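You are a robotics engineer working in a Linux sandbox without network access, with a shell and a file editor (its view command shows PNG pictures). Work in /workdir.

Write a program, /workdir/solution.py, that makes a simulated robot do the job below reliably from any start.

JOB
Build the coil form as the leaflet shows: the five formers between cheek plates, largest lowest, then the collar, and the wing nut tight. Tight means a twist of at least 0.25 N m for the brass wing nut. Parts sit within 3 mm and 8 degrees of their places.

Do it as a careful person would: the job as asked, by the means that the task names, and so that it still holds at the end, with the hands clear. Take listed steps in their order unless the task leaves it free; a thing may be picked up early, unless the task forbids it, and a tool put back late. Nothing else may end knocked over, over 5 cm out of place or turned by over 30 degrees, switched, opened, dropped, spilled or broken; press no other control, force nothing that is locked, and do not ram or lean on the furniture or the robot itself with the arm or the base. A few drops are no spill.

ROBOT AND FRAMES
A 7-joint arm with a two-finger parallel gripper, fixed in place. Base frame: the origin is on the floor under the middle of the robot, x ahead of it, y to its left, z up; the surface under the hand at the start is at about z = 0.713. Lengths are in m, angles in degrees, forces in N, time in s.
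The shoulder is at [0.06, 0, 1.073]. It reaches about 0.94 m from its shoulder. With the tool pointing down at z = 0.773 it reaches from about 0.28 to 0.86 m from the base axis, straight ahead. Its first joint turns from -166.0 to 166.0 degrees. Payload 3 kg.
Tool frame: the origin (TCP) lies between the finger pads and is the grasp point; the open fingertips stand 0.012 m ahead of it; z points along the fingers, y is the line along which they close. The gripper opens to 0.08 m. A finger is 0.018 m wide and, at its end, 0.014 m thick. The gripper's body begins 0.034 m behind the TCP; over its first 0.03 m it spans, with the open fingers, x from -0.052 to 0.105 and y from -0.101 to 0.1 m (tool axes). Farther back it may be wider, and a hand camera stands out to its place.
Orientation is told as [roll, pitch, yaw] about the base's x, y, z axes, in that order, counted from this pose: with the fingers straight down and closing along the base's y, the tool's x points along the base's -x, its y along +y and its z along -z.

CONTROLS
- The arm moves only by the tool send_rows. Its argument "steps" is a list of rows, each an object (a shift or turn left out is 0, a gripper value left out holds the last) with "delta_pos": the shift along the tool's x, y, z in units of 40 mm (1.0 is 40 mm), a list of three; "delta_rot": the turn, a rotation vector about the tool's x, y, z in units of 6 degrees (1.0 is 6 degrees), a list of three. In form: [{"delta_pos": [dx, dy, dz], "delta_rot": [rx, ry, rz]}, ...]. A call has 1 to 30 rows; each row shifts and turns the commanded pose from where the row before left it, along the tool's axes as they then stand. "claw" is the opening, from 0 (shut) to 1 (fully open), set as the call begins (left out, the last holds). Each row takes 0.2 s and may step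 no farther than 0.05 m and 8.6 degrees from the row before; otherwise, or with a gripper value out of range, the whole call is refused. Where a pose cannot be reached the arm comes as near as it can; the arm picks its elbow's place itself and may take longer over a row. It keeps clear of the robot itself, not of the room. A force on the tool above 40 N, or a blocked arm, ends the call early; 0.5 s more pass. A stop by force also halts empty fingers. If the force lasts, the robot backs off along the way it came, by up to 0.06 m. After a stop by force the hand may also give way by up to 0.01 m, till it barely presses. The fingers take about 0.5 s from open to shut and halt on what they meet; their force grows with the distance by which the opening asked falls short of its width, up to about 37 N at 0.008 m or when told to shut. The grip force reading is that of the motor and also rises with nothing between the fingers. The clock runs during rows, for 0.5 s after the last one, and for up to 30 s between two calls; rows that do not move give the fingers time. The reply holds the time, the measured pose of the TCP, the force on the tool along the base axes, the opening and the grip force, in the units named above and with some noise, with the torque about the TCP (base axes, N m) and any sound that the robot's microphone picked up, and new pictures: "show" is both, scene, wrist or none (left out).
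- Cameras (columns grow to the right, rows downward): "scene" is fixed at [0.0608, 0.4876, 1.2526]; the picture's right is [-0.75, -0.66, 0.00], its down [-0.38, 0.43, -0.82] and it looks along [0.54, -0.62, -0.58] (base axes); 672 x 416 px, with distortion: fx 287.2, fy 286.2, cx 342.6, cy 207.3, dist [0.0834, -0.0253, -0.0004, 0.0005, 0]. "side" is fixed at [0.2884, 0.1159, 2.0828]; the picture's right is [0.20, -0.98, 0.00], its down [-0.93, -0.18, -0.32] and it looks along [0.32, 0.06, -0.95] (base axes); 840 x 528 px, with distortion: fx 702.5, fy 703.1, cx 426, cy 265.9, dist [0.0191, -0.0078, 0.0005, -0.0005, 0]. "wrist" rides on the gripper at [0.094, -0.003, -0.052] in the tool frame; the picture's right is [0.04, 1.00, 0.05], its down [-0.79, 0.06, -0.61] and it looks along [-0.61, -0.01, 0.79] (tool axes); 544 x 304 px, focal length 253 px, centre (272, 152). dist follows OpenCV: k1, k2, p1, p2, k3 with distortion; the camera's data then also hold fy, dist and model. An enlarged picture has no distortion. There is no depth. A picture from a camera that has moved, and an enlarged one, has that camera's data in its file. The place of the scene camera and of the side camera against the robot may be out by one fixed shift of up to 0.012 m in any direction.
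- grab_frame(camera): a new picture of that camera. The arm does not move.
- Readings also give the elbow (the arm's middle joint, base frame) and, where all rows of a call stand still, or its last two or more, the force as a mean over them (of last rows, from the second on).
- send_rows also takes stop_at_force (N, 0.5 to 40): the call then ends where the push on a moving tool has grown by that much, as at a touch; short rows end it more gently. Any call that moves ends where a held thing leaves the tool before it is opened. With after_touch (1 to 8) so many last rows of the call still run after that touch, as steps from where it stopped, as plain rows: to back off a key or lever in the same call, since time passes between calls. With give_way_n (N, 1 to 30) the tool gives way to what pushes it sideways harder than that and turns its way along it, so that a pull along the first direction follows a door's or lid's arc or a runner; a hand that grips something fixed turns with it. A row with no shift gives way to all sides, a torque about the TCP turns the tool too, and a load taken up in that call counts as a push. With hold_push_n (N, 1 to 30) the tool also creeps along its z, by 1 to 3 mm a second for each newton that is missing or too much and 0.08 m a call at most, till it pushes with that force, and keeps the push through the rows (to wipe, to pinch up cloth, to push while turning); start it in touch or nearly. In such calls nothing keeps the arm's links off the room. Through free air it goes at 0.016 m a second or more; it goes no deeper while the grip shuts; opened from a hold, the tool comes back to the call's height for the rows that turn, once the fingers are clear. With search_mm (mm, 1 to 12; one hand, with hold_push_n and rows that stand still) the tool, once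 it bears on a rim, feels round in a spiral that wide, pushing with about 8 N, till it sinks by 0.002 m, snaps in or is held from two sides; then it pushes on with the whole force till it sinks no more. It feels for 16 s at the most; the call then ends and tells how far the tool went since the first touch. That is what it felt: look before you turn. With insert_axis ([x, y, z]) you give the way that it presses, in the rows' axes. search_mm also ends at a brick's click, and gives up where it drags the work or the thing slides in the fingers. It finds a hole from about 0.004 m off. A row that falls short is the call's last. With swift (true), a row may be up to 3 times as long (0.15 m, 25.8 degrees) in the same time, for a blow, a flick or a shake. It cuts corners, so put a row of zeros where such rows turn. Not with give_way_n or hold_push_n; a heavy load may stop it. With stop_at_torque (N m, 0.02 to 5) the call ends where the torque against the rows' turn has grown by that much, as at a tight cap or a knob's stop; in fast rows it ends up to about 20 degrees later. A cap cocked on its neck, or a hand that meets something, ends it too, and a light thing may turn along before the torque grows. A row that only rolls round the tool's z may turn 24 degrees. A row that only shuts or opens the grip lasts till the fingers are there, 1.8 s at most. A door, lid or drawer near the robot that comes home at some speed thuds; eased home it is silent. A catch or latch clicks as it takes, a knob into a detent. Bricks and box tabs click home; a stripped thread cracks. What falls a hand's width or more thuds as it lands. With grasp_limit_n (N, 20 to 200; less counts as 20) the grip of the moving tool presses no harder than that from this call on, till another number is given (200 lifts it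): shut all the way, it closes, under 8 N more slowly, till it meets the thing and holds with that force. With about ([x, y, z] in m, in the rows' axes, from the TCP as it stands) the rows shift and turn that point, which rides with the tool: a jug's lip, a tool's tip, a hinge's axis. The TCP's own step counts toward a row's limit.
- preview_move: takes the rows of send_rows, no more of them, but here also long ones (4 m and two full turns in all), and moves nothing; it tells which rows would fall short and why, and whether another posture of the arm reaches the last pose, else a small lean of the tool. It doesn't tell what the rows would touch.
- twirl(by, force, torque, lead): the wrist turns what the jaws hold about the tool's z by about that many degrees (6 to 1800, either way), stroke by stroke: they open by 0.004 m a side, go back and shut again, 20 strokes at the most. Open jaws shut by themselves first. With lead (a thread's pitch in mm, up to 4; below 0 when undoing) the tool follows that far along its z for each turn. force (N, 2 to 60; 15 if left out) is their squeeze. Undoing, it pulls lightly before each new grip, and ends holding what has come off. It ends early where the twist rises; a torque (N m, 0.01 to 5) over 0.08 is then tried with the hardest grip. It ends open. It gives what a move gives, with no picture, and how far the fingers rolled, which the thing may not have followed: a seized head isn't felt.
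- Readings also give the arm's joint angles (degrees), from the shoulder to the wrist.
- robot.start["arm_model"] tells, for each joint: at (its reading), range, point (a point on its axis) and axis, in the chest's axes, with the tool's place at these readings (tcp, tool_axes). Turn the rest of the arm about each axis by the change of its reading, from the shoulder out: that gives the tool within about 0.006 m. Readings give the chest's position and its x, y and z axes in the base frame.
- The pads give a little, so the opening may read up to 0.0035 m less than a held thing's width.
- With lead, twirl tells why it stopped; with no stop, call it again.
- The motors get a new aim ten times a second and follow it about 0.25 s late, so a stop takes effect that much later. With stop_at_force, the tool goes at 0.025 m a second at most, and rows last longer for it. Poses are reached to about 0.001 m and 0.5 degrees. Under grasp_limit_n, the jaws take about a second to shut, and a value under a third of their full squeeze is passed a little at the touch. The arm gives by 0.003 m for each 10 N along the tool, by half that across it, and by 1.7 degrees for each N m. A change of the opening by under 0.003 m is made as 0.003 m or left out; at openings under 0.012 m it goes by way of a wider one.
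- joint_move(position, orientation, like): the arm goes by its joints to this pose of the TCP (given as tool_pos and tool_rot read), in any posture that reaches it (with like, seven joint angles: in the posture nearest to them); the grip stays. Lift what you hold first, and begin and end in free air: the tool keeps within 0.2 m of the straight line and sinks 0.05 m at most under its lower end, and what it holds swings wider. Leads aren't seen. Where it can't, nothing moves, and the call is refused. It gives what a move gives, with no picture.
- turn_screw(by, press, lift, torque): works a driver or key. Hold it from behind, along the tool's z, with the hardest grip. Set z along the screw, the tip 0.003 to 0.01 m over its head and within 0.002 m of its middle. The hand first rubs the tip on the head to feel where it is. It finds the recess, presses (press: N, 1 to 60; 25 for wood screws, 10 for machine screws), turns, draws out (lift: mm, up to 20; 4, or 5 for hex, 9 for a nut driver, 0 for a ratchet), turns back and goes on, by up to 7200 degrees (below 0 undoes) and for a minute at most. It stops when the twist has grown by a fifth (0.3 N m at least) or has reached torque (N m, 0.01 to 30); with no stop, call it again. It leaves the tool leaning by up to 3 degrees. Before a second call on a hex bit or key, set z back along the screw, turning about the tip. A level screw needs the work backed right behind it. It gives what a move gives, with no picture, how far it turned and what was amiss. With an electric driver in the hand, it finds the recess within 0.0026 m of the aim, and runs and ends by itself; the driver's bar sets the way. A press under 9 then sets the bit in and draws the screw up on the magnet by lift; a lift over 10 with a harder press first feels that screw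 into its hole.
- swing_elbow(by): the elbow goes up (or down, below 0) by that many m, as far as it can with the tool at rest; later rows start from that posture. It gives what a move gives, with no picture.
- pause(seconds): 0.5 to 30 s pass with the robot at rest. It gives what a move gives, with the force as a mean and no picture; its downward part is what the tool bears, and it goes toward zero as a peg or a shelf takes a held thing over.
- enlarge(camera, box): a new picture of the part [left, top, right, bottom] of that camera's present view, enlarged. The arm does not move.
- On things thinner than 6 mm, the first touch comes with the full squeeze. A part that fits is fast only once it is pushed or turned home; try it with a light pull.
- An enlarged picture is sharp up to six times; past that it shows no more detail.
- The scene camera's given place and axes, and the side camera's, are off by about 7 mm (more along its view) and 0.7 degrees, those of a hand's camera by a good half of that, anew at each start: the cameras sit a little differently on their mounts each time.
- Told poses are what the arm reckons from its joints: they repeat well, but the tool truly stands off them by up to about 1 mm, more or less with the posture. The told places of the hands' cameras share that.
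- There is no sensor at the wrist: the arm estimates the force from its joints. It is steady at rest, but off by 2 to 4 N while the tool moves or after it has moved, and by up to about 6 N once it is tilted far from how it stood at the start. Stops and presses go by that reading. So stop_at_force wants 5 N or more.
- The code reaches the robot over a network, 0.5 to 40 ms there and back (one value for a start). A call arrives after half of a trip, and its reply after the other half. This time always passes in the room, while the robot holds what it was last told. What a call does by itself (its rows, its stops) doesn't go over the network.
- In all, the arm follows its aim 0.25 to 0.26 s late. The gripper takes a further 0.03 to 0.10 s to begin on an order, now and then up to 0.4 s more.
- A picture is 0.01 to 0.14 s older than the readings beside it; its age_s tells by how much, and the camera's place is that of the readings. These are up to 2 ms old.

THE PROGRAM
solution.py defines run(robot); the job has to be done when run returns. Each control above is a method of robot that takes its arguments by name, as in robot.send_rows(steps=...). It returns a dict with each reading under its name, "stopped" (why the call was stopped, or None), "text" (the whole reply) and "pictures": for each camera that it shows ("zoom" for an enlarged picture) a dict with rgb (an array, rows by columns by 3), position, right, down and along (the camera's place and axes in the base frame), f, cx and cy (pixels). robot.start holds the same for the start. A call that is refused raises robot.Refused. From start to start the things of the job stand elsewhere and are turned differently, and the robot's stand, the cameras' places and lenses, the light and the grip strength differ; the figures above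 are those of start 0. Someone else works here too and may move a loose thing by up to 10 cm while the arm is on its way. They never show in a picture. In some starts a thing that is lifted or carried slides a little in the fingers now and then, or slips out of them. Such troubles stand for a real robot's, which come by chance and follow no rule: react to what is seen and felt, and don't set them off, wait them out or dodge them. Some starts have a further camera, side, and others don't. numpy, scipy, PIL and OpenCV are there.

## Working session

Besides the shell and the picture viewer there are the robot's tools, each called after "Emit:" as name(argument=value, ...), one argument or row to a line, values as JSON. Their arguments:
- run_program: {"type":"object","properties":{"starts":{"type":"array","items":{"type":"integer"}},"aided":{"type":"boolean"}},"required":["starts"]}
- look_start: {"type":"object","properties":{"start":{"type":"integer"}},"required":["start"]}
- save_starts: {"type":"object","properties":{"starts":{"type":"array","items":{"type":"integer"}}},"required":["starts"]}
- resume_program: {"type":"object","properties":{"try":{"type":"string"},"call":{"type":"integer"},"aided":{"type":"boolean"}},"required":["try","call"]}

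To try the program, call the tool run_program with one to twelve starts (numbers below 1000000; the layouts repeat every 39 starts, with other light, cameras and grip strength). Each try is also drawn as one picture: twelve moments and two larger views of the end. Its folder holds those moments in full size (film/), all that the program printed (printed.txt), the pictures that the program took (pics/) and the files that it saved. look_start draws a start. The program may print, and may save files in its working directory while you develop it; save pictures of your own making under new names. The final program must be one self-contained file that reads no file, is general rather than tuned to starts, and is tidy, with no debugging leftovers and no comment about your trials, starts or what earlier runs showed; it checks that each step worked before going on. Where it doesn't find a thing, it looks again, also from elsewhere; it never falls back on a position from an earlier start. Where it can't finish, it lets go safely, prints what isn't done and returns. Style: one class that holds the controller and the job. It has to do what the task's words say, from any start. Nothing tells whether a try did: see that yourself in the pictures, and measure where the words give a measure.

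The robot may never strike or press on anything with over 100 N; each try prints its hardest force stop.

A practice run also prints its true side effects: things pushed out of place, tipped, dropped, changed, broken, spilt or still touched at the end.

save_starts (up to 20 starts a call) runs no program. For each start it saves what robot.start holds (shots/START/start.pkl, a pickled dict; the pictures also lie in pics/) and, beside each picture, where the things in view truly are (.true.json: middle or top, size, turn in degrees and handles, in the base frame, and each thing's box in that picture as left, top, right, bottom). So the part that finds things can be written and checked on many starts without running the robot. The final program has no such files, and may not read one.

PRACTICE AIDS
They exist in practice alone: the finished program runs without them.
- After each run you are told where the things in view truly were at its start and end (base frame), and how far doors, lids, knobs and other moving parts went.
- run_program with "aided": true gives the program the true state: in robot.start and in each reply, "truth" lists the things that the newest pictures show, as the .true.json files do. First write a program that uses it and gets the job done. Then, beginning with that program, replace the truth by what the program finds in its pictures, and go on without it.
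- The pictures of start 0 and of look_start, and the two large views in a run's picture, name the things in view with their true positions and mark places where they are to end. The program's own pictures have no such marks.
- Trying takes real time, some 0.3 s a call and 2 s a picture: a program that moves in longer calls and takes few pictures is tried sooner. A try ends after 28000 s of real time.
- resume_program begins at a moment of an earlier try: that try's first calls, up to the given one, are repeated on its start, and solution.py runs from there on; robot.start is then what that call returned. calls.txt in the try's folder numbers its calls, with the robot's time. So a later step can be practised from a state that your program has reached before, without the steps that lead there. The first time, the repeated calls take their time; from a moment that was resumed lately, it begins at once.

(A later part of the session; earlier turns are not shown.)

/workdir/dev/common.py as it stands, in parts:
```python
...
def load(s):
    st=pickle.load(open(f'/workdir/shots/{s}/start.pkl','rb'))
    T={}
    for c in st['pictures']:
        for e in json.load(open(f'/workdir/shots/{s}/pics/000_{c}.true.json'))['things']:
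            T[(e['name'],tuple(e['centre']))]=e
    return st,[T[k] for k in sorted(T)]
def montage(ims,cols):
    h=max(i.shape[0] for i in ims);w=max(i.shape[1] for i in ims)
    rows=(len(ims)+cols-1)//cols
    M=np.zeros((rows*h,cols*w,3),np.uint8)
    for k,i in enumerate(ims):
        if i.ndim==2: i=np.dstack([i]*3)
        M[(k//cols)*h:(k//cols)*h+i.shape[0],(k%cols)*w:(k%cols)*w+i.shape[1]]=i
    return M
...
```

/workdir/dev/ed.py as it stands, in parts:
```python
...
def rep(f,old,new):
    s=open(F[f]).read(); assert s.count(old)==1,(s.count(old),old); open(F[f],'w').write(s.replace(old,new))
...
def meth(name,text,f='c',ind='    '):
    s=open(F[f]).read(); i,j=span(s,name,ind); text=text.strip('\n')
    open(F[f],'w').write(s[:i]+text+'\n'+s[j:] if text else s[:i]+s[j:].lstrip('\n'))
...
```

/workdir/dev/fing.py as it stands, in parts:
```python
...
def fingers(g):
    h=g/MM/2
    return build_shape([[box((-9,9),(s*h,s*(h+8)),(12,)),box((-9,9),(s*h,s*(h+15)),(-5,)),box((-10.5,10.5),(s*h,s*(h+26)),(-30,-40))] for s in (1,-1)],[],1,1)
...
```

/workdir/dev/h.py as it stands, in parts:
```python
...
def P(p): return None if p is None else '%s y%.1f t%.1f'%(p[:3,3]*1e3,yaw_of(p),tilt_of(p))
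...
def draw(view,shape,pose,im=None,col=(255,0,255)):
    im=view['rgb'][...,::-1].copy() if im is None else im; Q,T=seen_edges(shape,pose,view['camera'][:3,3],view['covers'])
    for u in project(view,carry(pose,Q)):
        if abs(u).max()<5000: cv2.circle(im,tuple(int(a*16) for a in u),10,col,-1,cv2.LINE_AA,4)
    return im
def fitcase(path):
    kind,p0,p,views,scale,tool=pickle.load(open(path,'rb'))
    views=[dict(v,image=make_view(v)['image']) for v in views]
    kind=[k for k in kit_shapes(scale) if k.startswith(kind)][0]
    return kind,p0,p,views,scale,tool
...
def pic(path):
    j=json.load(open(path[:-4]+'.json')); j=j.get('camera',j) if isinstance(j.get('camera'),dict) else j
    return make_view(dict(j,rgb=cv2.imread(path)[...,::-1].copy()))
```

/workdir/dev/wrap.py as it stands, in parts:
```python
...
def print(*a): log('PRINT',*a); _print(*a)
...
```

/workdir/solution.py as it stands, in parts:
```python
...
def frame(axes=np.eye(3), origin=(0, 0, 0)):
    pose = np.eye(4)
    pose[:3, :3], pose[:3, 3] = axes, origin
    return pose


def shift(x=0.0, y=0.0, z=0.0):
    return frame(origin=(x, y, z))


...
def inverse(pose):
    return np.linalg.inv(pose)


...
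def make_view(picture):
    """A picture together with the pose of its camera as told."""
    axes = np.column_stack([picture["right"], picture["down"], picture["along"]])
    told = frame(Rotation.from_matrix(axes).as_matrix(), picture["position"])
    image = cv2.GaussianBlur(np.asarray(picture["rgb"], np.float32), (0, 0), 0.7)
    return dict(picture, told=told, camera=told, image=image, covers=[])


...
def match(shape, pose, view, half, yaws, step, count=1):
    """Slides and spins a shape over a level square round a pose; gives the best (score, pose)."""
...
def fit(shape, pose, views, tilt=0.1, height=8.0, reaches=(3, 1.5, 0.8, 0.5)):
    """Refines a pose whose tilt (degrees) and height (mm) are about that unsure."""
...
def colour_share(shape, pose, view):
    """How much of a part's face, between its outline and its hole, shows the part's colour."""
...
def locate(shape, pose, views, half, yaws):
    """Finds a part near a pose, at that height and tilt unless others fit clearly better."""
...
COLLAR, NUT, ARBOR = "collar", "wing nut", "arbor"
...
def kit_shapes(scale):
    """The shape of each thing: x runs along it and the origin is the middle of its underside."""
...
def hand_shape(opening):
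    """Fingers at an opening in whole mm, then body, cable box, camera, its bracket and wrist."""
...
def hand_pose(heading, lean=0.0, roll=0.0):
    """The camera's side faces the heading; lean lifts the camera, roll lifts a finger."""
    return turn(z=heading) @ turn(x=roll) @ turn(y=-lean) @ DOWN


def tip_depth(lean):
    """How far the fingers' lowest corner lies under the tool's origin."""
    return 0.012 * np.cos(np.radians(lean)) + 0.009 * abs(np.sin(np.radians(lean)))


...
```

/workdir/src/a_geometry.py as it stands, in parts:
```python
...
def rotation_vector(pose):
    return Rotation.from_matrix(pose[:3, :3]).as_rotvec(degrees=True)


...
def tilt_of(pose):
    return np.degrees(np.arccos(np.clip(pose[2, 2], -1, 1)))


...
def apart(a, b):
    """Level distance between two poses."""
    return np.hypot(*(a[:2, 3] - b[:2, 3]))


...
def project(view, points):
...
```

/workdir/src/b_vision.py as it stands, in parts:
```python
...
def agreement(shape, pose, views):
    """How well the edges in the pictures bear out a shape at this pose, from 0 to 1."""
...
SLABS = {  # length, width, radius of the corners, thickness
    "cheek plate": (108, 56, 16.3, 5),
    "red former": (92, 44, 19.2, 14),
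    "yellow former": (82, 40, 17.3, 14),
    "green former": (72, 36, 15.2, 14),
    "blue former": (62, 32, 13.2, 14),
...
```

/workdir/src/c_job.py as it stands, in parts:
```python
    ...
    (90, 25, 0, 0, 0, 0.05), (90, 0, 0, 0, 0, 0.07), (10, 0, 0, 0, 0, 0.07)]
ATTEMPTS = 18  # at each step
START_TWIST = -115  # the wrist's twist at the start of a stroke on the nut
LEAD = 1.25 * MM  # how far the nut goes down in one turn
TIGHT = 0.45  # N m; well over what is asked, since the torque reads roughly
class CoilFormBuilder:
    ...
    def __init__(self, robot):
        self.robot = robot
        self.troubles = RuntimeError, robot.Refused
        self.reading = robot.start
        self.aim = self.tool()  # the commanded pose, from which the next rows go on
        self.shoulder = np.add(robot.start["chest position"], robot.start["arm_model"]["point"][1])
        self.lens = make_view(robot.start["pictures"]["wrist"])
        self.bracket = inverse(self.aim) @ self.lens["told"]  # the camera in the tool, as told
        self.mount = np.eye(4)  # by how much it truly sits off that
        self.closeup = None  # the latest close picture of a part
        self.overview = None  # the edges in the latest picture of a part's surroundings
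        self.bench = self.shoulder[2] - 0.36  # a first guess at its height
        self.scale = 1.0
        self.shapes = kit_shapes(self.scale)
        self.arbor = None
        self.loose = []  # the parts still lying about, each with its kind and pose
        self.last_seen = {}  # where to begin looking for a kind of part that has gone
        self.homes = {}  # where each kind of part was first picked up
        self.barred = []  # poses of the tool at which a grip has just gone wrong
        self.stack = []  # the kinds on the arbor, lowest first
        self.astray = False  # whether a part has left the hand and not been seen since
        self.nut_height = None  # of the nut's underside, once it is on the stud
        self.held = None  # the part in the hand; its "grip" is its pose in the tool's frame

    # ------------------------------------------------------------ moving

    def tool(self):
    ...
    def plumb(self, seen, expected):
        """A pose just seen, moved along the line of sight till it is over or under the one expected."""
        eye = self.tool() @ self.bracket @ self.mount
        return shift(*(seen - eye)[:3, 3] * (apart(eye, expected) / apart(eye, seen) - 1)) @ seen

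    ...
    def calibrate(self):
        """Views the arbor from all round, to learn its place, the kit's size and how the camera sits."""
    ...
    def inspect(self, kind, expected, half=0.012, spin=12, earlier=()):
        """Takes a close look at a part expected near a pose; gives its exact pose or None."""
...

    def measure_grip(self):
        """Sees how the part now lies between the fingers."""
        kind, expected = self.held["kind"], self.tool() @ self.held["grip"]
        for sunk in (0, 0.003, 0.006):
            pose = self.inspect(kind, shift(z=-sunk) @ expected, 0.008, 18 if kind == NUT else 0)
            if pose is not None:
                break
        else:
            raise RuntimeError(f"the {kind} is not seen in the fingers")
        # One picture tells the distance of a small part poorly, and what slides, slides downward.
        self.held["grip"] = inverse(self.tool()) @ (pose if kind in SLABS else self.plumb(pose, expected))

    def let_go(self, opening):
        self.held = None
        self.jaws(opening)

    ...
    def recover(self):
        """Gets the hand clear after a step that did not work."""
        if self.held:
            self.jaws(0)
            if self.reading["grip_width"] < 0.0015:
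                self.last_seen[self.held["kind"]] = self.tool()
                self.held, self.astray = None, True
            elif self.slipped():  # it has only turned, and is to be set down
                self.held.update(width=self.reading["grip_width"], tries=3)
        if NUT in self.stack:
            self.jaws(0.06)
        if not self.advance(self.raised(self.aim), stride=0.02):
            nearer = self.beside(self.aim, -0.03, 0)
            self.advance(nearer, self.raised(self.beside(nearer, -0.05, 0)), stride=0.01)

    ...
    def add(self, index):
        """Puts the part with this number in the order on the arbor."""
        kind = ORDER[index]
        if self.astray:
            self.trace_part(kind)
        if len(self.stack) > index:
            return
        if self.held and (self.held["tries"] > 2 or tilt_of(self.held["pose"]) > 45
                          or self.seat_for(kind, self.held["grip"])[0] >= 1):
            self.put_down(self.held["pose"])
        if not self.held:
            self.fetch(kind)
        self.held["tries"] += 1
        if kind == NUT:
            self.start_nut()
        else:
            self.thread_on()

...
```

```bash
cd /workdir && md5sum solution.py && cat > /tmp/t.py <<'E'
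exec(open('/workdir/dev/h.py').read())
s=pickle.load(open('/workdir/shots/23489/start.pkl','rb'))
v=make_view(s['pictures']['wrist'])
tool0=frame(Rotation.from_euler("xyz", s["tool_rot"], degrees=True).as_matrix()@np.diag([-1,1,-1]),s['tool_pos'])
br=inverse(tool0)@v['told']
sh=kit_shapes(1.08)[NUT]
grip=inverse(shift(0,0,0.0025+tip_depth(0))@hand_pose(0,0))
ims=[]
for n in (915,916,917,927,939,941):
    w=pic('/workdir/runs/058_start23489/pics/%d_zoom.png'%n)
    tool=w['told']@inverse(br)
    w['covers']=[({'solids':hand_shape(18)['solids'][:4]},tool)]
    e=tool@grip
    lk,m=match(sh,e,w,0.008,range(-18,19,3),0.0007)[0]
    sc,p=locate(sh,e,[w],0.008,range(-18,19,3))
    f=fit(sh,e,[w],tilt=.03,height=.03)
    print(n,'like %.2f'%lk,P(inverse(e)@m),'loc %.2f'%sc,P(inverse(e)@p),'fit %.2f'%f[0],P(inverse(e)@f[1]),'share %.2f'%colour_share(sh,f[1],w))
    ims.append(draw(w,sh,f[1]))
cv2.imwrite('/tmp/m2.png',montage(ims,3))
E
python /tmp/t.py
```

```text
3e6d6f325653a251adf1ca843ee3ae38  solution.py
915 like 0.17 [ 1.1 -8.1  0. ] y9.0 t0.1 loc 0.22 [ 2.  -9.5  0. ] y13.5 t0.1 fit 0.15 [-3.3  0.9  0. ] y-2.8 t0.0 share 1.00
916 like 0.17 [ 0.5 -8.4  0. ] y9.0 t0.1 loc 0.21 [ 2. -9.  0.] y12.3 t0.1 fit 0.20 [-3.2  0.9  0. ] y-2.9 t0.0 share 1.00
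917 like 0.17 [ 1.1 -8.1  0. ] y9.0 t0.1 loc 0.24 [ 2.1 -9.1  0. ] y12.4 t0.1 fit 0.07 [-2.7  0.9  0. ] y-2.8 t0.0 share 1.00
927 like 0.17 [ 0.6 -8.4  0. ] y9.0 t0.0 loc 0.25 [ 2.  -9.8  0. ] y14.0 t0.1 fit 0.04 [-2.5  0.8 -0. ] y-2.8 t0.0 share 1.00
939 like 0.17 [ 0.6 -8.4  0. ] y9.0 t0.0 loc 0.21 [ 2.  -9.8  0. ] y14.1 t0.1 fit 0.17 [-3.3  1.   0. ] y-3.0 t0.0 share 1.00
941 like 0.17 [ 0.6 -8.4  0. ] y9.0 t0.0 loc 0.21 [ 2. -9.  0.] y12.0 t0.1 fit 0.06 [-0.8  0.7 -0. ] y-2.7 t0.0 share 1.00
```

View /tmp/m2.png

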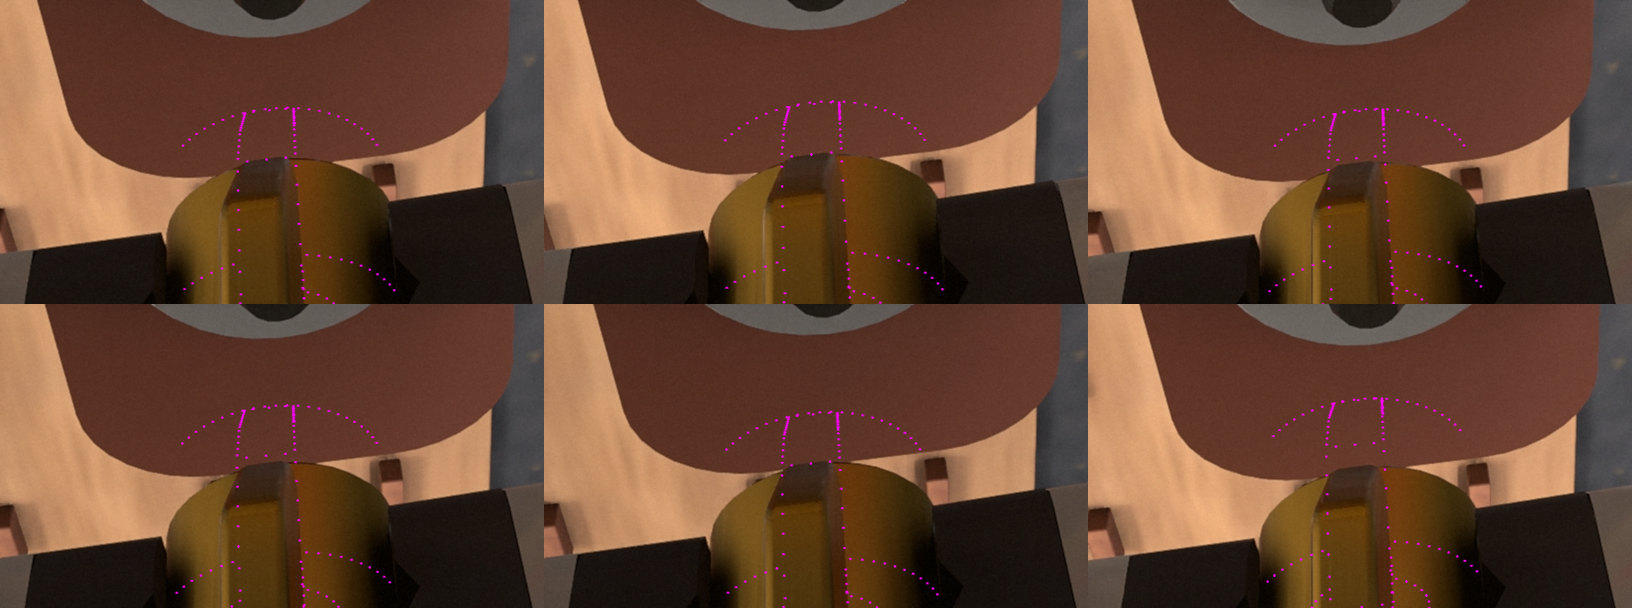

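```bash
cd /workdir && cat > dev/replay.py <<'E'
# offline: calibration of an unaided try from its pictures. calib(run, start) -> builder
import re
class Replay:
    class Refused(Exception): pass
    def __init__(s,run,start):
        s.start=pickle.load(open('/workdir/shots/%d/start.pkl'%start,'rb')); s.d='/workdir/runs/%s/pics/'%run
        s.files=sorted([f for f in os.listdir(s.d) if f.endswith('png') and not f.startswith('000')],key=lambda f:int(f.split('_')[0]))
    def next(s,kind):
        f=s.files.pop(0); assert kind in f,(kind,f)
        v=pic(s.d+f); return {'pictures':{kind:{k:a for k,a in v.items() if k not in('told','camera','image','covers')}}}
    def grab_frame(s,camera): return s.next('wrist')
    def enlarge(s,camera,box): return s.next('zoom')
class Off(CoilFormBuilder):
    at=None
    def tool(s): return super().tool() if s.at is None else s.at
    def travel(s,goal,**k): s.aim=s.at=pic(s.robot.d+s.robot.files[0])['told']@inverse(s.bracket)
def calib(run,start):
    b=Off(Replay(run,start)); b.calibrate(); return b
E
cat > /tmp/t.py <<'E'
exec(open('/workdir/dev/h.py').read()); exec(open('/workdir/dev/replay.py').read())
b=calib('058_start23489',23489)
print(b.scale,b.mount[:3,3]*1e3,rotation_vector(b.mount),P(b.arbor))
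pickle.dump((b.scale,b.mount,b.bracket),open('/tmp/cal23489.pkl','wb'))
print('tcp px',project(dict(b.lens,camera=b.bracket@b.mount),np.zeros(3)))
sh=b.shapes[NUT]
grip=inverse(shift(0,0,0.0025+tip_depth(0))@hand_pose(0,0))
ims=[]
for n in (915,916,917,927,939,941):
    w=pic('/workdir/runs/058_start23489/pics/%d_zoom.png'%n)
    tool=w['told']@inverse(b.bracket); w['camera']=w['told']@b.mount
    w['covers']=[({'solids':hand_shape(18)['solids'][:4]},tool)]
    e=tool@grip
    lk,m=match(sh,e,w,0.008,range(-18,19,3),0.0007)[0]
    sc,p=locate(sh,e,[w],0.008,range(-18,19,3))
    f=fit(sh,e,[w],tilt=.03,height=.03)
    print(n,'like %.2f'%lk,P(inverse(e)@m),'loc %.2f'%sc,P(inverse(e)@p),'fit %.2f'%f[0],P(inverse(e)@f[1]),'share %.2f'%colour_share(sh,f[1],w))
    ims.append(draw(w,sh,f[1]))
cv2.imwrite('/tmp/m2.png',montage(ims,3))
E
python /tmp/t.py
```

```text
1.0802652223714977 [ 0.2 -5.   1.9] [0.3 0.1 0.2] [498.2 454.9 712.6] y-28.4 t0.0
tcp px [253.1 327.1]
915 like 0.02 [10.4 -3.2 -0.1] y3.0 t0.0 loc 0.00 [ 0.  0. -0.] y0.0 t0.0 fit 0.60 [-0.  -0.2  0. ] y-0.3 t0.0 share 1.00
916 like 0.02 [10.4 -3.2 -0.1] y3.0 t0.0 loc 0.00 [ 0. -0.  0.] y0.0 t0.0 fit 0.61 [-0.  -0.1 -0. ] y-0.7 t0.0 share 1.00
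917 like 0.02 [10.4 -3.2 -0.1] y3.0 t0.0 loc 0.00 [ 0. -0.  0.] y-0.0 t0.0 fit 0.56 [-0.  -0.2  0. ] y-0.5 t0.0 share 1.00
927 like 0.01 [ 9.8 -1.9 -0. ] y-0.0 t0.0 loc 0.00 [ 0.  0. -0.] y-0.0 t0.0 fit 0.65 [ 0.  -0.1 -0. ] y-0.6 t0.0 share 1.00
939 like 0.02 [10.4 -3.1 -0. ] y3.0 t0.0 loc 0.00 [ 0. -0.  0.] y-0.0 t0.0 fit 0.60 [ 0.  -0.1 -0. ] y-0.7 t0.0 share 1.00
941 like 0.02 [ 9.8 -3.4 -0. ] y3.0 t0.0 loc 0.00 [0. 0. 0.] y-0.0 t0.0 fit 0.64 [-0.1 -0.2  0. ] y-0.4 t0.0 share 1.00
```

View /tmp/m2.png

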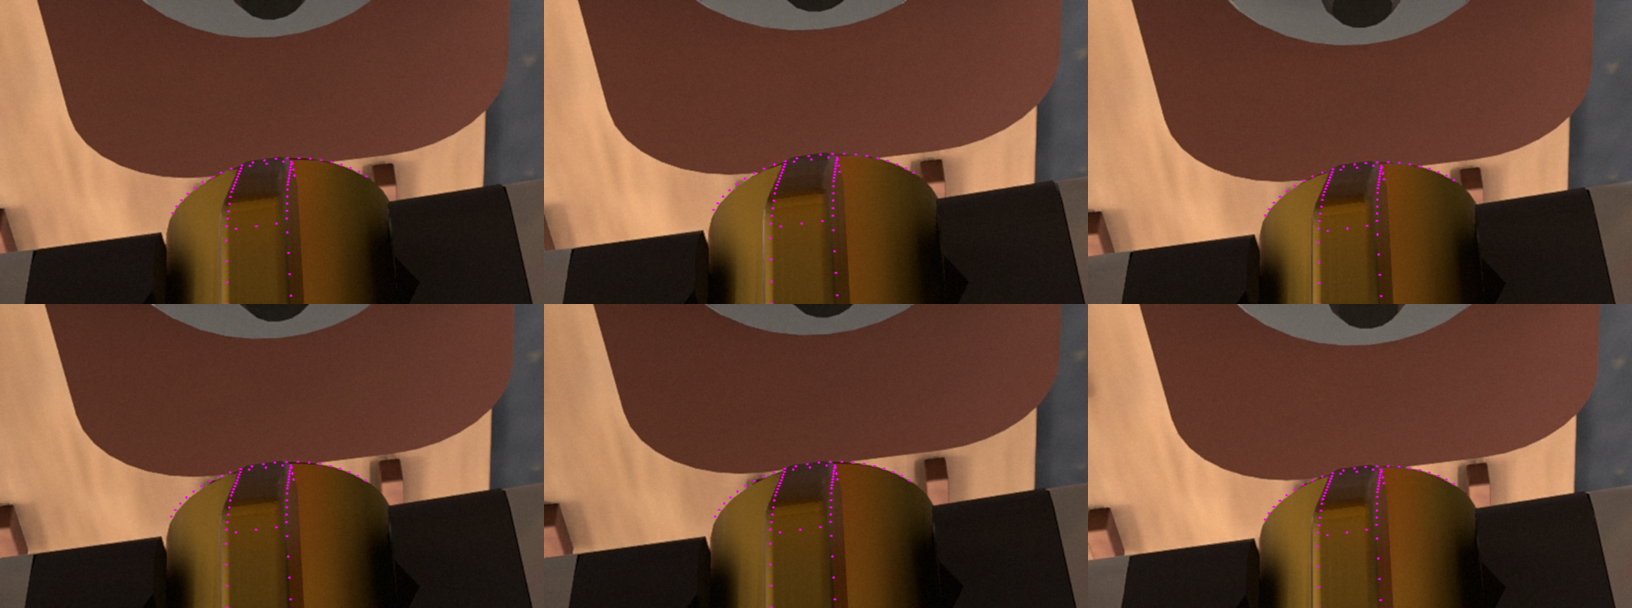

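```bash
cd /workdir && cat > /tmp/t.py <<'E'
exec(open('/workdir/dev/h.py').read())
KIND=sys.argv[1]
def locate2(shape, pose, views, half, yaws):
    likeness, matched = match(shape, pose, views[0], half, yaws, 0.0007)[0]
    if likeness < 0.15 and agreement(shape,pose,views[:1])<0.3:
        return 0.0, pose
    pose = max((fit(shape, start, views[:1], tilt=0.03, height=0.03) for start in (matched, pose)),
               key=lambda found: found[0])[1]
    score = agreement(shape, pose, views)
    for tilt in (0.03, 15):
        freer = fit(shape, pose, views, tilt, reaches=(5, 3, 1.5, 0.8, 0.5))
        if freer[0] > score + 0.04 + 0.008 * max(0.0, min(20, tilt_of(freer[1])) - tilt_of(pose)):
            score, pose = freer
    if score > 0.5 and colour_share(shape, pose, views[0]) < 0.3:
        return 0.0, pose
    return score, pose
cases=[]; seen=set()
for f in sorted(glob.glob('/workdir/runs/0[345]*/ov/*measure_grip_%s.jpg'%KIND)):
    n=os.path.basename(f).split('_')[0]; pk=os.path.dirname(f)+'/'+n+'.pkl'; run=f.split('/')[3]
    if not os.path.exists(pk) or not os.path.exists('/workdir/runs/%s/pics/000_wrist.png'%run) or run in seen: continue
    kind,p0,p,views,scale,tool=fitcase(pk); sh=kit_shapes(scale)[kind]
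    if agreement(sh,p,views)<.58: continue
    seen.add(run); cases.append((run,kind,p0,p,views[0],sh,tool,pic('/workdir/runs/%s/pics/000_wrist.png'%run)['f']))
print(len(cases))
for under in (0,12,23,33,43):
    out=[]
    for run,kind,p0,p,v,sh,tool,f in cases:
        r=int(project(v,tool[:3,3])[1]-under*v['f']/f)
        if r>304: continue
        w={k:a for k,a in v.items() if k!='field'}; w['image']=v['image'][:r]
        res=[]
        for L in (locate,locate2):
            got=None
            for sunk in (0,.003,.006):
                s,q=L(sh,shift(z=-sunk)@p0,[w],0.008,range(-18,19,3) if kind==NUT else [0])
                if s>(.54 if kind==NUT else .64): got=q; break
            if got is None: res.append(None); continue
            eye=v['camera']
            pl=(lambda q: q) if kind in SLABS else (lambda q: shift(*(q-eye)[:3,3]*(apart(eye,p0)/apart(eye,q)-1))@q)
            res.append((apart(pl(got),pl(p))*1e3,abs(pl(got)[2,3]-pl(p)[2,3])*1e3,tilt_of(inverse(p)@got)))
        out.append(res)
    for k in (0,1):
        g=np.array([o[k] for o in out if o[k] is not None]).reshape(-1,3)
        print('under',under,'old new'.split()[k],'found',len(g),'of',len(out),'xy',np.sort(g[:,0])[-3:],'z',np.sort(g[:,1])[-3:],'tilt',np.sort(g[:,2])[-6:],flush=True)
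E
(python /tmp/t.py wing > /tmp/o1.txt &  python /tmp/t.py collar > /tmp/o2.txt; python /tmp/t.py white > /tmp/o3.txt; wait); cat /tmp/o1.txt /tmp/o2.txt /tmp/o3.txt
```

```text
49
under 0 old found 45 of 45 xy [0.3 0.3 0.3] z [0.5 0.5 0.6] tilt [0.  0.  0.  0.  0.  2.9]
under 0 new found 45 of 45 xy [0.3 0.3 0.3] z [0.5 0.5 0.6] tilt [0.  0.  0.  0.  0.  2.9]
under 12 old found 14 of 48 xy [0.1 0.2 0.9] z [0.6 0.7 0.7] tilt [1.5 2.2 2.4 2.8 2.8 3.2]
under 12 new found 45 of 48 xy [0.5 0.6 1.2] z [0.8 0.8 0.9] tilt [3.1 3.3 3.6 4.  4.2 5.4]
under 23 old found 1 of 49 xy [0.3] z [0.3] tilt [1.5]
under 23 new found 45 of 49 xy [0.3 0.6 0.7] z [1.1 1.2 1.5] tilt [4.4 4.8 4.9 4.9 5.2 5.3]
under 33 old found 0 of 49 xy [] z [] tilt []
under 33 new found 11 of 49 xy [0.3 0.3 0.5] z [1.1 1.1 1.5] tilt [3.4 3.5 4.3 4.4 4.8 6.1]
under 43 old found 0 of 49 xy [] z [] tilt []
under 43 new found 2 of 49 xy [0.1 2.1] z [1.3 5.8] tilt [0.  4.7]
49
under 0 old found 45 of 45 xy [0.  0.1 0.1] z [0.2 0.2 0.6] tilt [0.  0.  0.1 0.2 0.6 2.2]
under 0 new found 45 of 45 xy [0.  0.1 0.1] z [0.2 0.2 0.6] tilt [0.  0.  0.1 0.2 0.6 2.2]
under 12 old found 48 of 48 xy [0.1 0.1 0.1] z [0.2 0.3 0.9] tilt [0.  0.  0.1 0.3 0.7 2.8]
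under 12 new found 48 of 48 xy [0.1 0.1 0.1] z [0.2 0.3 0.9] tilt [0.  0.  0.1 0.3 0.7 2.8]
under 23 old found 48 of 49 xy [0.1 0.1 0.2] z [0.4 0.4 0.8] tilt [0.  0.  0.  0.1 0.4 0.7]
under 23 new found 49 of 49 xy [0.1 0.1 0.1] z [0.3 0.4 0.4] tilt [0.  0.  0.  0.1 0.4 0.7]
under 33 old found 30 of 49 xy [0.1 0.2 0.3] z [0.5 0.5 0.6] tilt [0.  0.  0.  0.  0.1 0.9]
under 33 new found 48 of 49 xy [0.1 0.1 0.3] z [0.5 0.5 2.2] tilt [0.  0.1 0.1 0.7 0.9 8.1]
under 43 old found 6 of 49 xy [0.1 0.1 0.1] z [0.4 0.4 0.6] tilt [0. 0. 0. 0. 0. 1.]
under 43 new found 27 of 49 xy [0.1 0.1 0.2] z [0.4 0.4 0.6] tilt [0.  0.  0.  0.  0.1 1. ]
50
under 0 old found 45 of 45 xy [1.6 1.7 1.7] z [1.3 1.8 1.9] tilt [0.  0.  3.3 3.6 3.7 3.9]
under 0 new found 45 of 45 xy [1.6 1.7 1.7] z [1.3 1.8 1.9] tilt [0.  0.  3.3 3.6 3.7 3.9]
under 12 old found 49 of 49 xy [0.8 1.6 1.7] z [1.3 1.8 1.9] tilt [0.  0.  3.3 3.6 3.7 3.9]
under 12 new found 49 of 49 xy [0.8 1.6 1.7] z [1.3 1.8 1.9] tilt [0.  0.  3.3 3.6 3.7 3.9]
under 23 old found 50 of 50 xy [0.8 0.8 1.6] z [1.3 1.8 1.9] tilt [0.  0.  0.1 3.3 3.6 3.7]
under 23 new found 50 of 50 xy [0.8 0.8 1.6] z [1.3 1.8 1.9] tilt [0.  0.  0.1 3.3 3.6 3.7]
under 33 old found 48 of 50 xy [1.6 2.5 2.7] z [1.8 1.9 3. ] tilt [0.  0.  0.  0.1 3.6 3.7]
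under 33 new found 50 of 50 xy [1.  1.6 2.5] z [1.8 1.8 1.9] tilt [0.  0.  0.  0.1 3.6 3.7]
under 43 old found 34 of 50 xy [1.  1.1 1.6] z [1.8 1.9 3. ] tilt [0.  0.  0.  3.3 3.6 3.9]
under 43 new found 50 of 50 xy [1.  1.  1.6] z [1.8 1.9 2.6] tilt [0.  0.  3.3 3.6 3.7 3.9]
```

```bash
cd /workdir && cat > /tmp/e.py <<'E'
import sys; sys.path.insert(0,'/workdir/dev'); from ed import *
meth('measure_grip','''    def measure_grip(self):
        """Sees how the part now lies between the fingers."""
        kind, expected = self.held["kind"], self.tool() @ self.held["grip"]
        for sunk in (0, 0.003, 0.006):
            pose = self.inspect(kind, shift(z=-sunk) @ expected, 0.008, 18 if kind == NUT else 0)
            if pose is not None:
                # One picture tells the distance of a small part poorly, and what slides, slides downward.
                pose = pose if kind in SLABS else self.plumb(pose, expected)
                self.held["grip"], self.unseen = inverse(self.tool()) @ pose, 0
                return
        # If a fresh grip has not helped, the camera sees too little of the part, and it is fitted by feel.
        self.unseen += 1
        if self.unseen <= TRIES_PER_GRIP:
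            raise RuntimeError(f"the {kind} is not seen in the fingers")
''')
rep('c','ATTEMPTS = 18  # at each step\n','ATTEMPTS = 18  # at each step\nTRIES_PER_GRIP = 3  # after these a part is set down and gripped afresh\n')
rep('c','''pose in the tool's frame

    # ---''','''pose in the tool's frame
        self.unseen = 0  # how many times running the part in the hand could not be made out

    # ---''')
rep('c','tries=3)','tries=TRIES_PER_GRIP)')
rep('c','self.held["tries"] > 2 or','self.held["tries"] >= TRIES_PER_GRIP or')
E
cat dev/ed.py; python /tmp/e.py && diff /tmp/src_final1/c_job.py src/c_job.py; cat shots/23489/pics/000_scene.true.json | head -c 900
```

```text
"""usage: from ed import *; rep(file, old, new); meth(name, text) replaces a method in c_job"""
import re
F={'a':'/workdir/src/a_geometry.py','b':'/workdir/src/b_vision.py','c':'/workdir/src/c_job.py','w':'/workdir/dev/wrap.py'}
def rep(f,old,new):
    s=open(F[f]).read(); assert s.count(old)==1,(s.count(old),old); open(F[f],'w').write(s.replace(old,new))
def span(s,name,ind):
    i=s.index('\n'+ind+'def '+name+'(')+1
    m=re.compile(r'\n\n+(?='+ind+r'(def |# --|@)|\S)').search(s,i)
    return i,(m.start()+1 if m else len(s))
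def meth(name,text,f='c',ind='    '):
    s=open(F[f]).read(); i,j=span(s,name,ind); text=text.strip('\n')
    open(F[f],'w').write(s[:i]+text+'\n'+s[j:] if text else s[:i]+s[j:].lstrip('\n'))
def after(name,text,f='c',ind='    '):
    s=open(F[f]).read(); i,j=span(s,name,ind); open(F[f],'w').write(s[:j]+('\n' if ind else '\n\n')+text.strip('\n')+'\n'+s[j:])
def func(f,name,text): meth(name,text,f,'')
8a9
> TRIES_PER_GRIP = 3  # after these a part is set down and gripped afresh
42a44
>         self.unseen = 0  # how many times running the part in the hand could not be made out
805,806c807,813
<                 break
<         else:
---
>                 # One picture tells the distance of a small part poorly, and what slides, slides downward.
>                 pose = pose if kind in SLABS else self.plumb(pose, expected)
>                 self.held["grip"], self.unseen = inverse(self.tool()) @ pose, 0
>                 return
>         # If a fresh grip has not helped, the camera sees too little of the part, and it is fitted by feel.
>         self.unseen += 1
>         if self.unseen <= TRIES_PER_GRIP:
808,809d814
<         # One picture tells the distance of a small part poorly, and what slides, slides downward.
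<         self.held["grip"] = inverse(self.tool()) @ (pose if kind in SLABS else self.plumb(pose, expected))
981c986
<                 self.held.update(width=self.reading["grip_width"], tries=3)
---
>                 self.held.update(width=self.reading["grip_width"], tries=TRIES_PER_GRIP)
1007c1012
<         if self.held and (self.held["tries"] > 2 or tilt_of(self.held["pose"]) > 45
---
>         if self.held and (self.held["tries"] >= TRIES_PER_GRIP or tilt_of(self.held["pose"]) > 45
{"time_s": 0.0, "things": [{"name": "former arbor", "centre": [0.498, 0.455, 0.793], "size": [0.119, 0.162, 0.161], "yaw": 62.0, "tilt": 0, "foot_top_z": [0.713, 0.873], "box": [277, 166, 342, 235]}, {"name": "brown cheek plate", "centre": [0.193, 0.631, 0.733], "size": [0.061, 0.117, 0.005], "yaw": 156.0, "tilt": 0, "foot_top_z": [0.73, 0.735], "box": [335, 312, 392, 364]}, {"name": "red coil former", "centre": [0.636, 0.273, 0.729], "size": [0.048, 0.1, 0.015], "yaw": 126.0, "tilt": 0, "foot_top_z": [0.721, 0.736], "box": [296, 119, 331, 137]}, {"name": "brown cheek plate", "centre": [0.268, 0.589, 0.733], "size": [0.061, 0.117, 0.005], "yaw": -29.0, "tilt": 0, "foot_top_z": [0.73, 0.735], "box": [320, 277, 375, 320]}, {"name": "yellow coil former", "centre": [0.769, 0.318, 0.729], "size": [0.043, 0.089, 0.015], "yaw": -88.0, "tilt": 0, "foot_top_z": [0.721, 0.736], "box": [255, 104, 2
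```

Emit:
save_starts(
  starts=[2000,2001,2002,2003,2004,2005,2006,2007,2008,2009,2010,2011,2012,2013,2014,2015,2016,2017,2018,2019],
)

```text
shots/2000: start.pkl, pics/000_scene.true.json, pics/000_wrist.true.json, pics/000_side.true.json
shots/2001: start.pkl, pics/000_scene.true.json, pics/000_wrist.true.json, pics/000_side.true.json
shots/2002: start.pkl, pics/000_scene.true.json, pics/000_wrist.true.json, pics/000_side.true.json
shots/2003: start.pkl, pics/000_scene.true.json, pics/000_wrist.true.json, pics/000_side.true.json
shots/2004: start.pkl, pics/000_scene.true.json, pics/000_wrist.true.json, pics/000_side.true.json
shots/2005: start.pkl, pics/000_scene.true.json, pics/000_wrist.true.json, pics/000_side.true.json
shots/2006: start.pkl, pics/000_scene.true.json, pics/000_wrist.true.json, pics/000_side.true.json
shots/2007: start.pkl, pics/000_scene.true.json, pics/000_wrist.true.json, pics/000_side.true.json
shots/2008: start.pkl, pics/000_scene.true.json, pics/000_wrist.true.json, pics/000_side.true.json
shots/2009: start.pkl, pics/000_scene.true.json, pics/000_wrist.true.json, pics/000_side.true.json
shots/2010: start.pkl, pics/000_scene.true.json, pics/000_wrist.true.json, pics/000_side.true.json
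shots/2011: start.pkl, pics/000_scene.true.json, pics/000_wrist.true.json, pics/000_side.true.json
shots/2012: start.pkl, pics/000_scene.true.json, pics/000_wrist.true.json, pics/000_side.true.json
shots/2013: start.pkl, pics/000_scene.true.json, pics/000_wrist.true.json, pics/000_side.true.json
shots/2014: start.pkl, pics/000_scene.true.json, pics/000_wrist.true.json, pics/000_side.true.json
shots/2015: start.pkl, pics/000_scene.true.json, pics/000_wrist.true.json, pics/000_side.true.json
shots/2016: start.pkl, pics/000_scene.true.json, pics/000_wrist.true.json, pics/000_side.true.json
shots/2017: start.pkl, pics/000_scene.true.json, pics/000_wrist.true.json, pics/000_side.true.json
shots/2018: start.pkl, pics/000_scene.true.json, pics/000_wrist.true.json, pics/000_side.true.json
shots/2019: start.pkl, pics/000_scene.true.json, pics/000_wrist.true.json, pics/000_side.true.json
```

Emit:
save_starts(
  starts=[2020,2021,2022,2023,2024,2025,2026,2027,2028,2029,2030,2031,2032,2033,2034,2035,2036,2037,2038,2039],
)

```text
shots/2020: start.pkl, pics/000_scene.true.json, pics/000_wrist.true.json, pics/000_side.true.json
shots/2021: start.pkl, pics/000_scene.true.json, pics/000_wrist.true.json, pics/000_side.true.json
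shots/2022: start.pkl, pics/000_scene.true.json, pics/000_wrist.true.json, pics/000_side.true.json
shots/2023: start.pkl, pics/000_scene.true.json, pics/000_wrist.true.json, pics/000_side.true.json
shots/2024: start.pkl, pics/000_scene.true.json, pics/000_wrist.true.json, pics/000_side.true.json
shots/2025: start.pkl, pics/000_scene.true.json, pics/000_wrist.true.json, pics/000_side.true.json
shots/2026: start.pkl, pics/000_scene.true.json, pics/000_wrist.true.json, pics/000_side.true.json
shots/2027: start.pkl, pics/000_scene.true.json, pics/000_wrist.true.json, pics/000_side.true.json
shots/2028: start.pkl, pics/000_scene.true.json, pics/000_wrist.true.json, pics/000_side.true.json
shots/2029: start.pkl, pics/000_scene.true.json, pics/000_wrist.true.json, pics/000_side.true.json
shots/2030: start.pkl, pics/000_scene.true.json, pics/000_wrist.true.json, pics/000_side.true.json
shots/2031: start.pkl, pics/000_scene.true.json, pics/000_wrist.true.json, pics/000_side.true.json
shots/2032: start.pkl, pics/000_scene.true.json, pics/000_wrist.true.json, pics/000_side.true.json
shots/2033: start.pkl, pics/000_scene.true.json, pics/000_wrist.true.json, pics/000_side.true.json
shots/2034: start.pkl, pics/000_scene.true.json, pics/000_wrist.true.json, pics/000_side.true.json
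shots/2035: start.pkl, pics/000_scene.true.json, pics/000_wrist.true.json, pics/000_side.true.json
shots/2036: start.pkl, pics/000_scene.true.json, pics/000_wrist.true.json, pics/000_side.true.json
shots/2037: start.pkl, pics/000_scene.true.json, pics/000_wrist.true.json, pics/000_side.true.json
shots/2038: start.pkl, pics/000_scene.true.json, pics/000_wrist.true.json, pics/000_side.true.json
shots/2039: start.pkl, pics/000_scene.true.json, pics/000_wrist.true.json, pics/000_side.true.json
```

Emit:
save_starts(
  starts=[2040,2041,2042,2043,2044,2045,2046,2047,2048,2049,2050,2051,2052,2053,2054,2055,2056,2057,2058,2059],
)

```text
shots/2040: start.pkl, pics/000_scene.true.json, pics/000_wrist.true.json, pics/000_side.true.json
shots/2041: start.pkl, pics/000_scene.true.json, pics/000_wrist.true.json, pics/000_side.true.json
shots/2042: start.pkl, pics/000_scene.true.json, pics/000_wrist.true.json, pics/000_side.true.json
shots/2043: start.pkl, pics/000_scene.true.json, pics/000_wrist.true.json, pics/000_side.true.json
shots/2044: start.pkl, pics/000_scene.true.json, pics/000_wrist.true.json, pics/000_side.true.json
shots/2045: start.pkl, pics/000_scene.true.json, pics/000_wrist.true.json, pics/000_side.true.json
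shots/2046: start.pkl, pics/000_scene.true.json, pics/000_wrist.true.json, pics/000_side.true.json
shots/2047: start.pkl, pics/000_scene.true.json, pics/000_wrist.true.json, pics/000_side.true.json
shots/2048: start.pkl, pics/000_scene.true.json, pics/000_wrist.true.json, pics/000_side.true.json
shots/2049: start.pkl, pics/000_scene.true.json, pics/000_wrist.true.json, pics/000_side.true.json
shots/2050: start.pkl, pics/000_scene.true.json, pics/000_wrist.true.json, pics/000_side.true.json
shots/2051: start.pkl, pics/000_scene.true.json, pics/000_wrist.true.json, pics/000_side.true.json
shots/2052: start.pkl, pics/000_scene.true.json, pics/000_wrist.true.json, pics/000_side.true.json
shots/2053: start.pkl, pics/000_scene.true.json, pics/000_wrist.true.json, pics/000_side.true.json
shots/2054: start.pkl, pics/000_scene.true.json, pics/000_wrist.true.json, pics/000_side.true.json
shots/2055: start.pkl, pics/000_scene.true.json, pics/000_wrist.true.json, pics/000_side.true.json
shots/2056: start.pkl, pics/000_scene.true.json, pics/000_wrist.true.json, pics/000_side.true.json
shots/2057: start.pkl, pics/000_scene.true.json, pics/000_wrist.true.json, pics/000_side.true.json
shots/2058: start.pkl, pics/000_scene.true.json, pics/000_wrist.true.json, pics/000_side.true.json
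shots/2059: start.pkl, pics/000_scene.true.json, pics/000_wrist.true.json, pics/000_side.true.json
```

Emit:
save_starts(
  starts=[2060,2061,2062,2063,2064,2065,2066,2067,2068,2069,2070,2071,2072,2073,2074,2075,2076,2077,2078,2079],
)

```text
shots/2060: start.pkl, pics/000_scene.true.json, pics/000_wrist.true.json, pics/000_side.true.json
shots/2061: start.pkl, pics/000_scene.true.json, pics/000_wrist.true.json, pics/000_side.true.json
shots/2062: start.pkl, pics/000_scene.true.json, pics/000_wrist.true.json, pics/000_side.true.json
shots/2063: start.pkl, pics/000_scene.true.json, pics/000_wrist.true.json, pics/000_side.true.json
shots/2064: start.pkl, pics/000_scene.true.json, pics/000_wrist.true.json, pics/000_side.true.json
shots/2065: start.pkl, pics/000_scene.true.json, pics/000_wrist.true.json, pics/000_side.true.json
shots/2066: start.pkl, pics/000_scene.true.json, pics/000_wrist.true.json, pics/000_side.true.json
shots/2067: start.pkl, pics/000_scene.true.json, pics/000_wrist.true.json, pics/000_side.true.json
shots/2068: start.pkl, pics/000_scene.true.json, pics/000_wrist.true.json, pics/000_side.true.json
shots/2069: start.pkl, pics/000_scene.true.json, pics/000_wrist.true.json, pics/000_side.true.json
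shots/2070: start.pkl, pics/000_scene.true.json, pics/000_wrist.true.json, pics/000_side.true.json
shots/2071: start.pkl, pics/000_scene.true.json, pics/000_wrist.true.json, pics/000_side.true.json
shots/2072: start.pkl, pics/000_scene.true.json, pics/000_wrist.true.json, pics/000_side.true.json
shots/2073: start.pkl, pics/000_scene.true.json, pics/000_wrist.true.json, pics/000_side.true.json
shots/2074: start.pkl, pics/000_scene.true.json, pics/000_wrist.true.json, pics/000_side.true.json
shots/2075: start.pkl, pics/000_scene.true.json, pics/000_wrist.true.json, pics/000_side.true.json
shots/2076: start.pkl, pics/000_scene.true.json, pics/000_wrist.true.json, pics/000_side.true.json
shots/2077: start.pkl, pics/000_scene.true.json, pics/000_wrist.true.json, pics/000_side.true.json
shots/2078: start.pkl, pics/000_scene.true.json, pics/000_wrist.true.json, pics/000_side.true.json
shots/2079: start.pkl, pics/000_scene.true.json, pics/000_wrist.true.json, pics/000_side.true.json
```

Emit:
save_starts(
  starts=[2080,2081,2082,2083,2084,2085,2086,2087,2088,2089,2090,2091,2092,2093,2094,2095,2096,2097,2098,2099],
)

```text
shots/2080: start.pkl, pics/000_scene.true.json, pics/000_wrist.true.json, pics/000_side.true.json
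shots/2081: start.pkl, pics/000_scene.true.json, pics/000_wrist.true.json, pics/000_side.true.json
shots/2082: start.pkl, pics/000_scene.true.json, pics/000_wrist.true.json, pics/000_side.true.json
shots/2083: start.pkl, pics/000_scene.true.json, pics/000_wrist.true.json, pics/000_side.true.json
shots/2084: start.pkl, pics/000_scene.true.json, pics/000_wrist.true.json, pics/000_side.true.json
shots/2085: start.pkl, pics/000_scene.true.json, pics/000_wrist.true.json, pics/000_side.true.json
shots/2086: start.pkl, pics/000_scene.true.json, pics/000_wrist.true.json, pics/000_side.true.json
shots/2087: start.pkl, pics/000_scene.true.json, pics/000_wrist.true.json, pics/000_side.true.json
shots/2088: start.pkl, pics/000_scene.true.json, pics/000_wrist.true.json, pics/000_side.true.json
shots/2089: start.pkl, pics/000_scene.true.json, pics/000_wrist.true.json, pics/000_side.true.json
shots/2090: start.pkl, pics/000_scene.true.json, pics/000_wrist.true.json, pics/000_side.true.json
shots/2091: start.pkl, pics/000_scene.true.json, pics/000_wrist.true.json, pics/000_side.true.json
shots/2092: start.pkl, pics/000_scene.true.json, pics/000_wrist.true.json, pics/000_side.true.json
shots/2093: start.pkl, pics/000_scene.true.json, pics/000_wrist.true.json, pics/000_side.true.json
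shots/2094: start.pkl, pics/000_scene.true.json, pics/000_wrist.true.json, pics/000_side.true.json
shots/2095: start.pkl, pics/000_scene.true.json, pics/000_wrist.true.json, pics/000_side.true.json
shots/2096: start.pkl, pics/000_scene.true.json, pics/000_wrist.true.json, pics/000_side.true.json
shots/2097: start.pkl, pics/000_scene.true.json, pics/000_wrist.true.json, pics/000_side.true.json
shots/2098: start.pkl, pics/000_scene.true.json, pics/000_wrist.true.json, pics/000_side.true.json
shots/2099: start.pkl, pics/000_scene.true.json, pics/000_wrist.true.json, pics/000_side.true.json
```

Emit:
save_starts(
  starts=[2100,2101,2102,2103,2104,2105,2106,2107,2108,2109,2110,2111,2112,2113,2114,2115,2116,2117,2118,2119],
)

```text
shots/2100: start.pkl, pics/000_scene.true.json, pics/000_wrist.true.json, pics/000_side.true.json
shots/2101: start.pkl, pics/000_scene.true.json, pics/000_wrist.true.json, pics/000_side.true.json
shots/2102: start.pkl, pics/000_scene.true.json, pics/000_wrist.true.json, pics/000_side.true.json
shots/2103: start.pkl, pics/000_scene.true.json, pics/000_wrist.true.json, pics/000_side.true.json
shots/2104: start.pkl, pics/000_scene.true.json, pics/000_wrist.true.json, pics/000_side.true.json
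shots/2105: start.pkl, pics/000_scene.true.json, pics/000_wrist.true.json, pics/000_side.true.json
shots/2106: start.pkl, pics/000_scene.true.json, pics/000_wrist.true.json, pics/000_side.true.json
shots/2107: start.pkl, pics/000_scene.true.json, pics/000_wrist.true.json, pics/000_side.true.json
shots/2108: start.pkl, pics/000_scene.true.json, pics/000_wrist.true.json, pics/000_side.true.json
shots/2109: start.pkl, pics/000_scene.true.json, pics/000_wrist.true.json, pics/000_side.true.json
shots/2110: start.pkl, pics/000_scene.true.json, pics/000_wrist.true.json, pics/000_side.true.json
shots/2111: start.pkl, pics/000_scene.true.json, pics/000_wrist.true.json, pics/000_side.true.json
shots/2112: start.pkl, pics/000_scene.true.json, pics/000_wrist.true.json, pics/000_side.true.json
shots/2113: start.pkl, pics/000_scene.true.json, pics/000_wrist.true.json, pics/000_side.true.json
shots/2114: start.pkl, pics/000_scene.true.json, pics/000_wrist.true.json, pics/000_side.true.json
shots/2115: start.pkl, pics/000_scene.true.json, pics/000_wrist.true.json, pics/000_side.true.json
shots/2116: start.pkl, pics/000_scene.true.json, pics/000_wrist.true.json, pics/000_side.true.json
shots/2117: start.pkl, pics/000_scene.true.json, pics/000_wrist.true.json, pics/000_side.true.json
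shots/2118: start.pkl, pics/000_scene.true.json, pics/000_wrist.true.json, pics/000_side.true.json
shots/2119: start.pkl, pics/000_scene.true.json, pics/000_wrist.true.json, pics/000_side.true.json
```

Emit:
save_starts(
  starts=[2120,2121,2122,2123,2124,2125,2126,2127,2128,2129,2130,2131,2132,2133,2134,2135,2136,2137,2138,2139],
)

```text
shots/2120: start.pkl, pics/000_scene.true.json, pics/000_wrist.true.json, pics/000_side.true.json
shots/2121: start.pkl, pics/000_scene.true.json, pics/000_wrist.true.json, pics/000_side.true.json
shots/2122: start.pkl, pics/000_scene.true.json, pics/000_wrist.true.json, pics/000_side.true.json
shots/2123: start.pkl, pics/000_scene.true.json, pics/000_wrist.true.json, pics/000_side.true.json
shots/2124: start.pkl, pics/000_scene.true.json, pics/000_wrist.true.json, pics/000_side.true.json
shots/2125: start.pkl, pics/000_scene.true.json, pics/000_wrist.true.json, pics/000_side.true.json
shots/2126: start.pkl, pics/000_scene.true.json, pics/000_wrist.true.json, pics/000_side.true.json
shots/2127: start.pkl, pics/000_scene.true.json, pics/000_wrist.true.json, pics/000_side.true.json
shots/2128: start.pkl, pics/000_scene.true.json, pics/000_wrist.true.json, pics/000_side.true.json
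shots/2129: start.pkl, pics/000_scene.true.json, pics/000_wrist.true.json, pics/000_side.true.json
shots/2130: start.pkl, pics/000_scene.true.json, pics/000_wrist.true.json, pics/000_side.true.json
shots/2131: start.pkl, pics/000_scene.true.json, pics/000_wrist.true.json, pics/000_side.true.json
shots/2132: start.pkl, pics/000_scene.true.json, pics/000_wrist.true.json, pics/000_side.true.json
shots/2133: start.pkl, pics/000_scene.true.json, pics/000_wrist.true.json, pics/000_side.true.json
shots/2134: start.pkl, pics/000_scene.true.json, pics/000_wrist.true.json, pics/000_side.true.json
shots/2135: start.pkl, pics/000_scene.true.json, pics/000_wrist.true.json, pics/000_side.true.json
shots/2136: start.pkl, pics/000_scene.true.json, pics/000_wrist.true.json, pics/000_side.true.json
shots/2137: start.pkl, pics/000_scene.true.json, pics/000_wrist.true.json, pics/000_side.true.json
shots/2138: start.pkl, pics/000_scene.true.json, pics/000_wrist.true.json, pics/000_side.true.json
shots/2139: start.pkl, pics/000_scene.true.json, pics/000_wrist.true.json, pics/000_side.true.json
```

Emit:
save_starts(
  starts=[2140,2141,2142,2143,2144,2145,2146,2147,2148,2149,2150,2151,2152,2153,2154,2155,2156,2157,2158,2159],
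)

```text
shots/2140: start.pkl, pics/000_scene.true.json, pics/000_wrist.true.json, pics/000_side.true.json
shots/2141: start.pkl, pics/000_scene.true.json, pics/000_wrist.true.json, pics/000_side.true.json
shots/2142: start.pkl, pics/000_scene.true.json, pics/000_wrist.true.json, pics/000_side.true.json
shots/2143: start.pkl, pics/000_scene.true.json, pics/000_wrist.true.json, pics/000_side.true.json
shots/2144: start.pkl, pics/000_scene.true.json, pics/000_wrist.true.json, pics/000_side.true.json
shots/2145: start.pkl, pics/000_scene.true.json, pics/000_wrist.true.json, pics/000_side.true.json
shots/2146: start.pkl, pics/000_scene.true.json, pics/000_wrist.true.json, pics/000_side.true.json
shots/2147: start.pkl, pics/000_scene.true.json, pics/000_wrist.true.json, pics/000_side.true.json
shots/2148: start.pkl, pics/000_scene.true.json, pics/000_wrist.true.json, pics/000_side.true.json
shots/2149: start.pkl, pics/000_scene.true.json, pics/000_wrist.true.json, pics/000_side.true.json
shots/2150: start.pkl, pics/000_scene.true.json, pics/000_wrist.true.json, pics/000_side.true.json
shots/2151: start.pkl, pics/000_scene.true.json, pics/000_wrist.true.json, pics/000_side.true.json
shots/2152: start.pkl, pics/000_scene.true.json, pics/000_wrist.true.json, pics/000_side.true.json
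shots/2153: start.pkl, pics/000_scene.true.json, pics/000_wrist.true.json, pics/000_side.true.json
shots/2154: start.pkl, pics/000_scene.true.json, pics/000_wrist.true.json, pics/000_side.true.json
shots/2155: start.pkl, pics/000_scene.true.json, pics/000_wrist.true.json, pics/000_side.true.json
shots/2156: start.pkl, pics/000_scene.true.json, pics/000_wrist.true.json, pics/000_side.true.json
shots/2157: start.pkl, pics/000_scene.true.json, pics/000_wrist.true.json, pics/000_side.true.json
shots/2158: start.pkl, pics/000_scene.true.json, pics/000_wrist.true.json, pics/000_side.true.json
shots/2159: start.pkl, pics/000_scene.true.json, pics/000_wrist.true.json, pics/000_side.true.json
```

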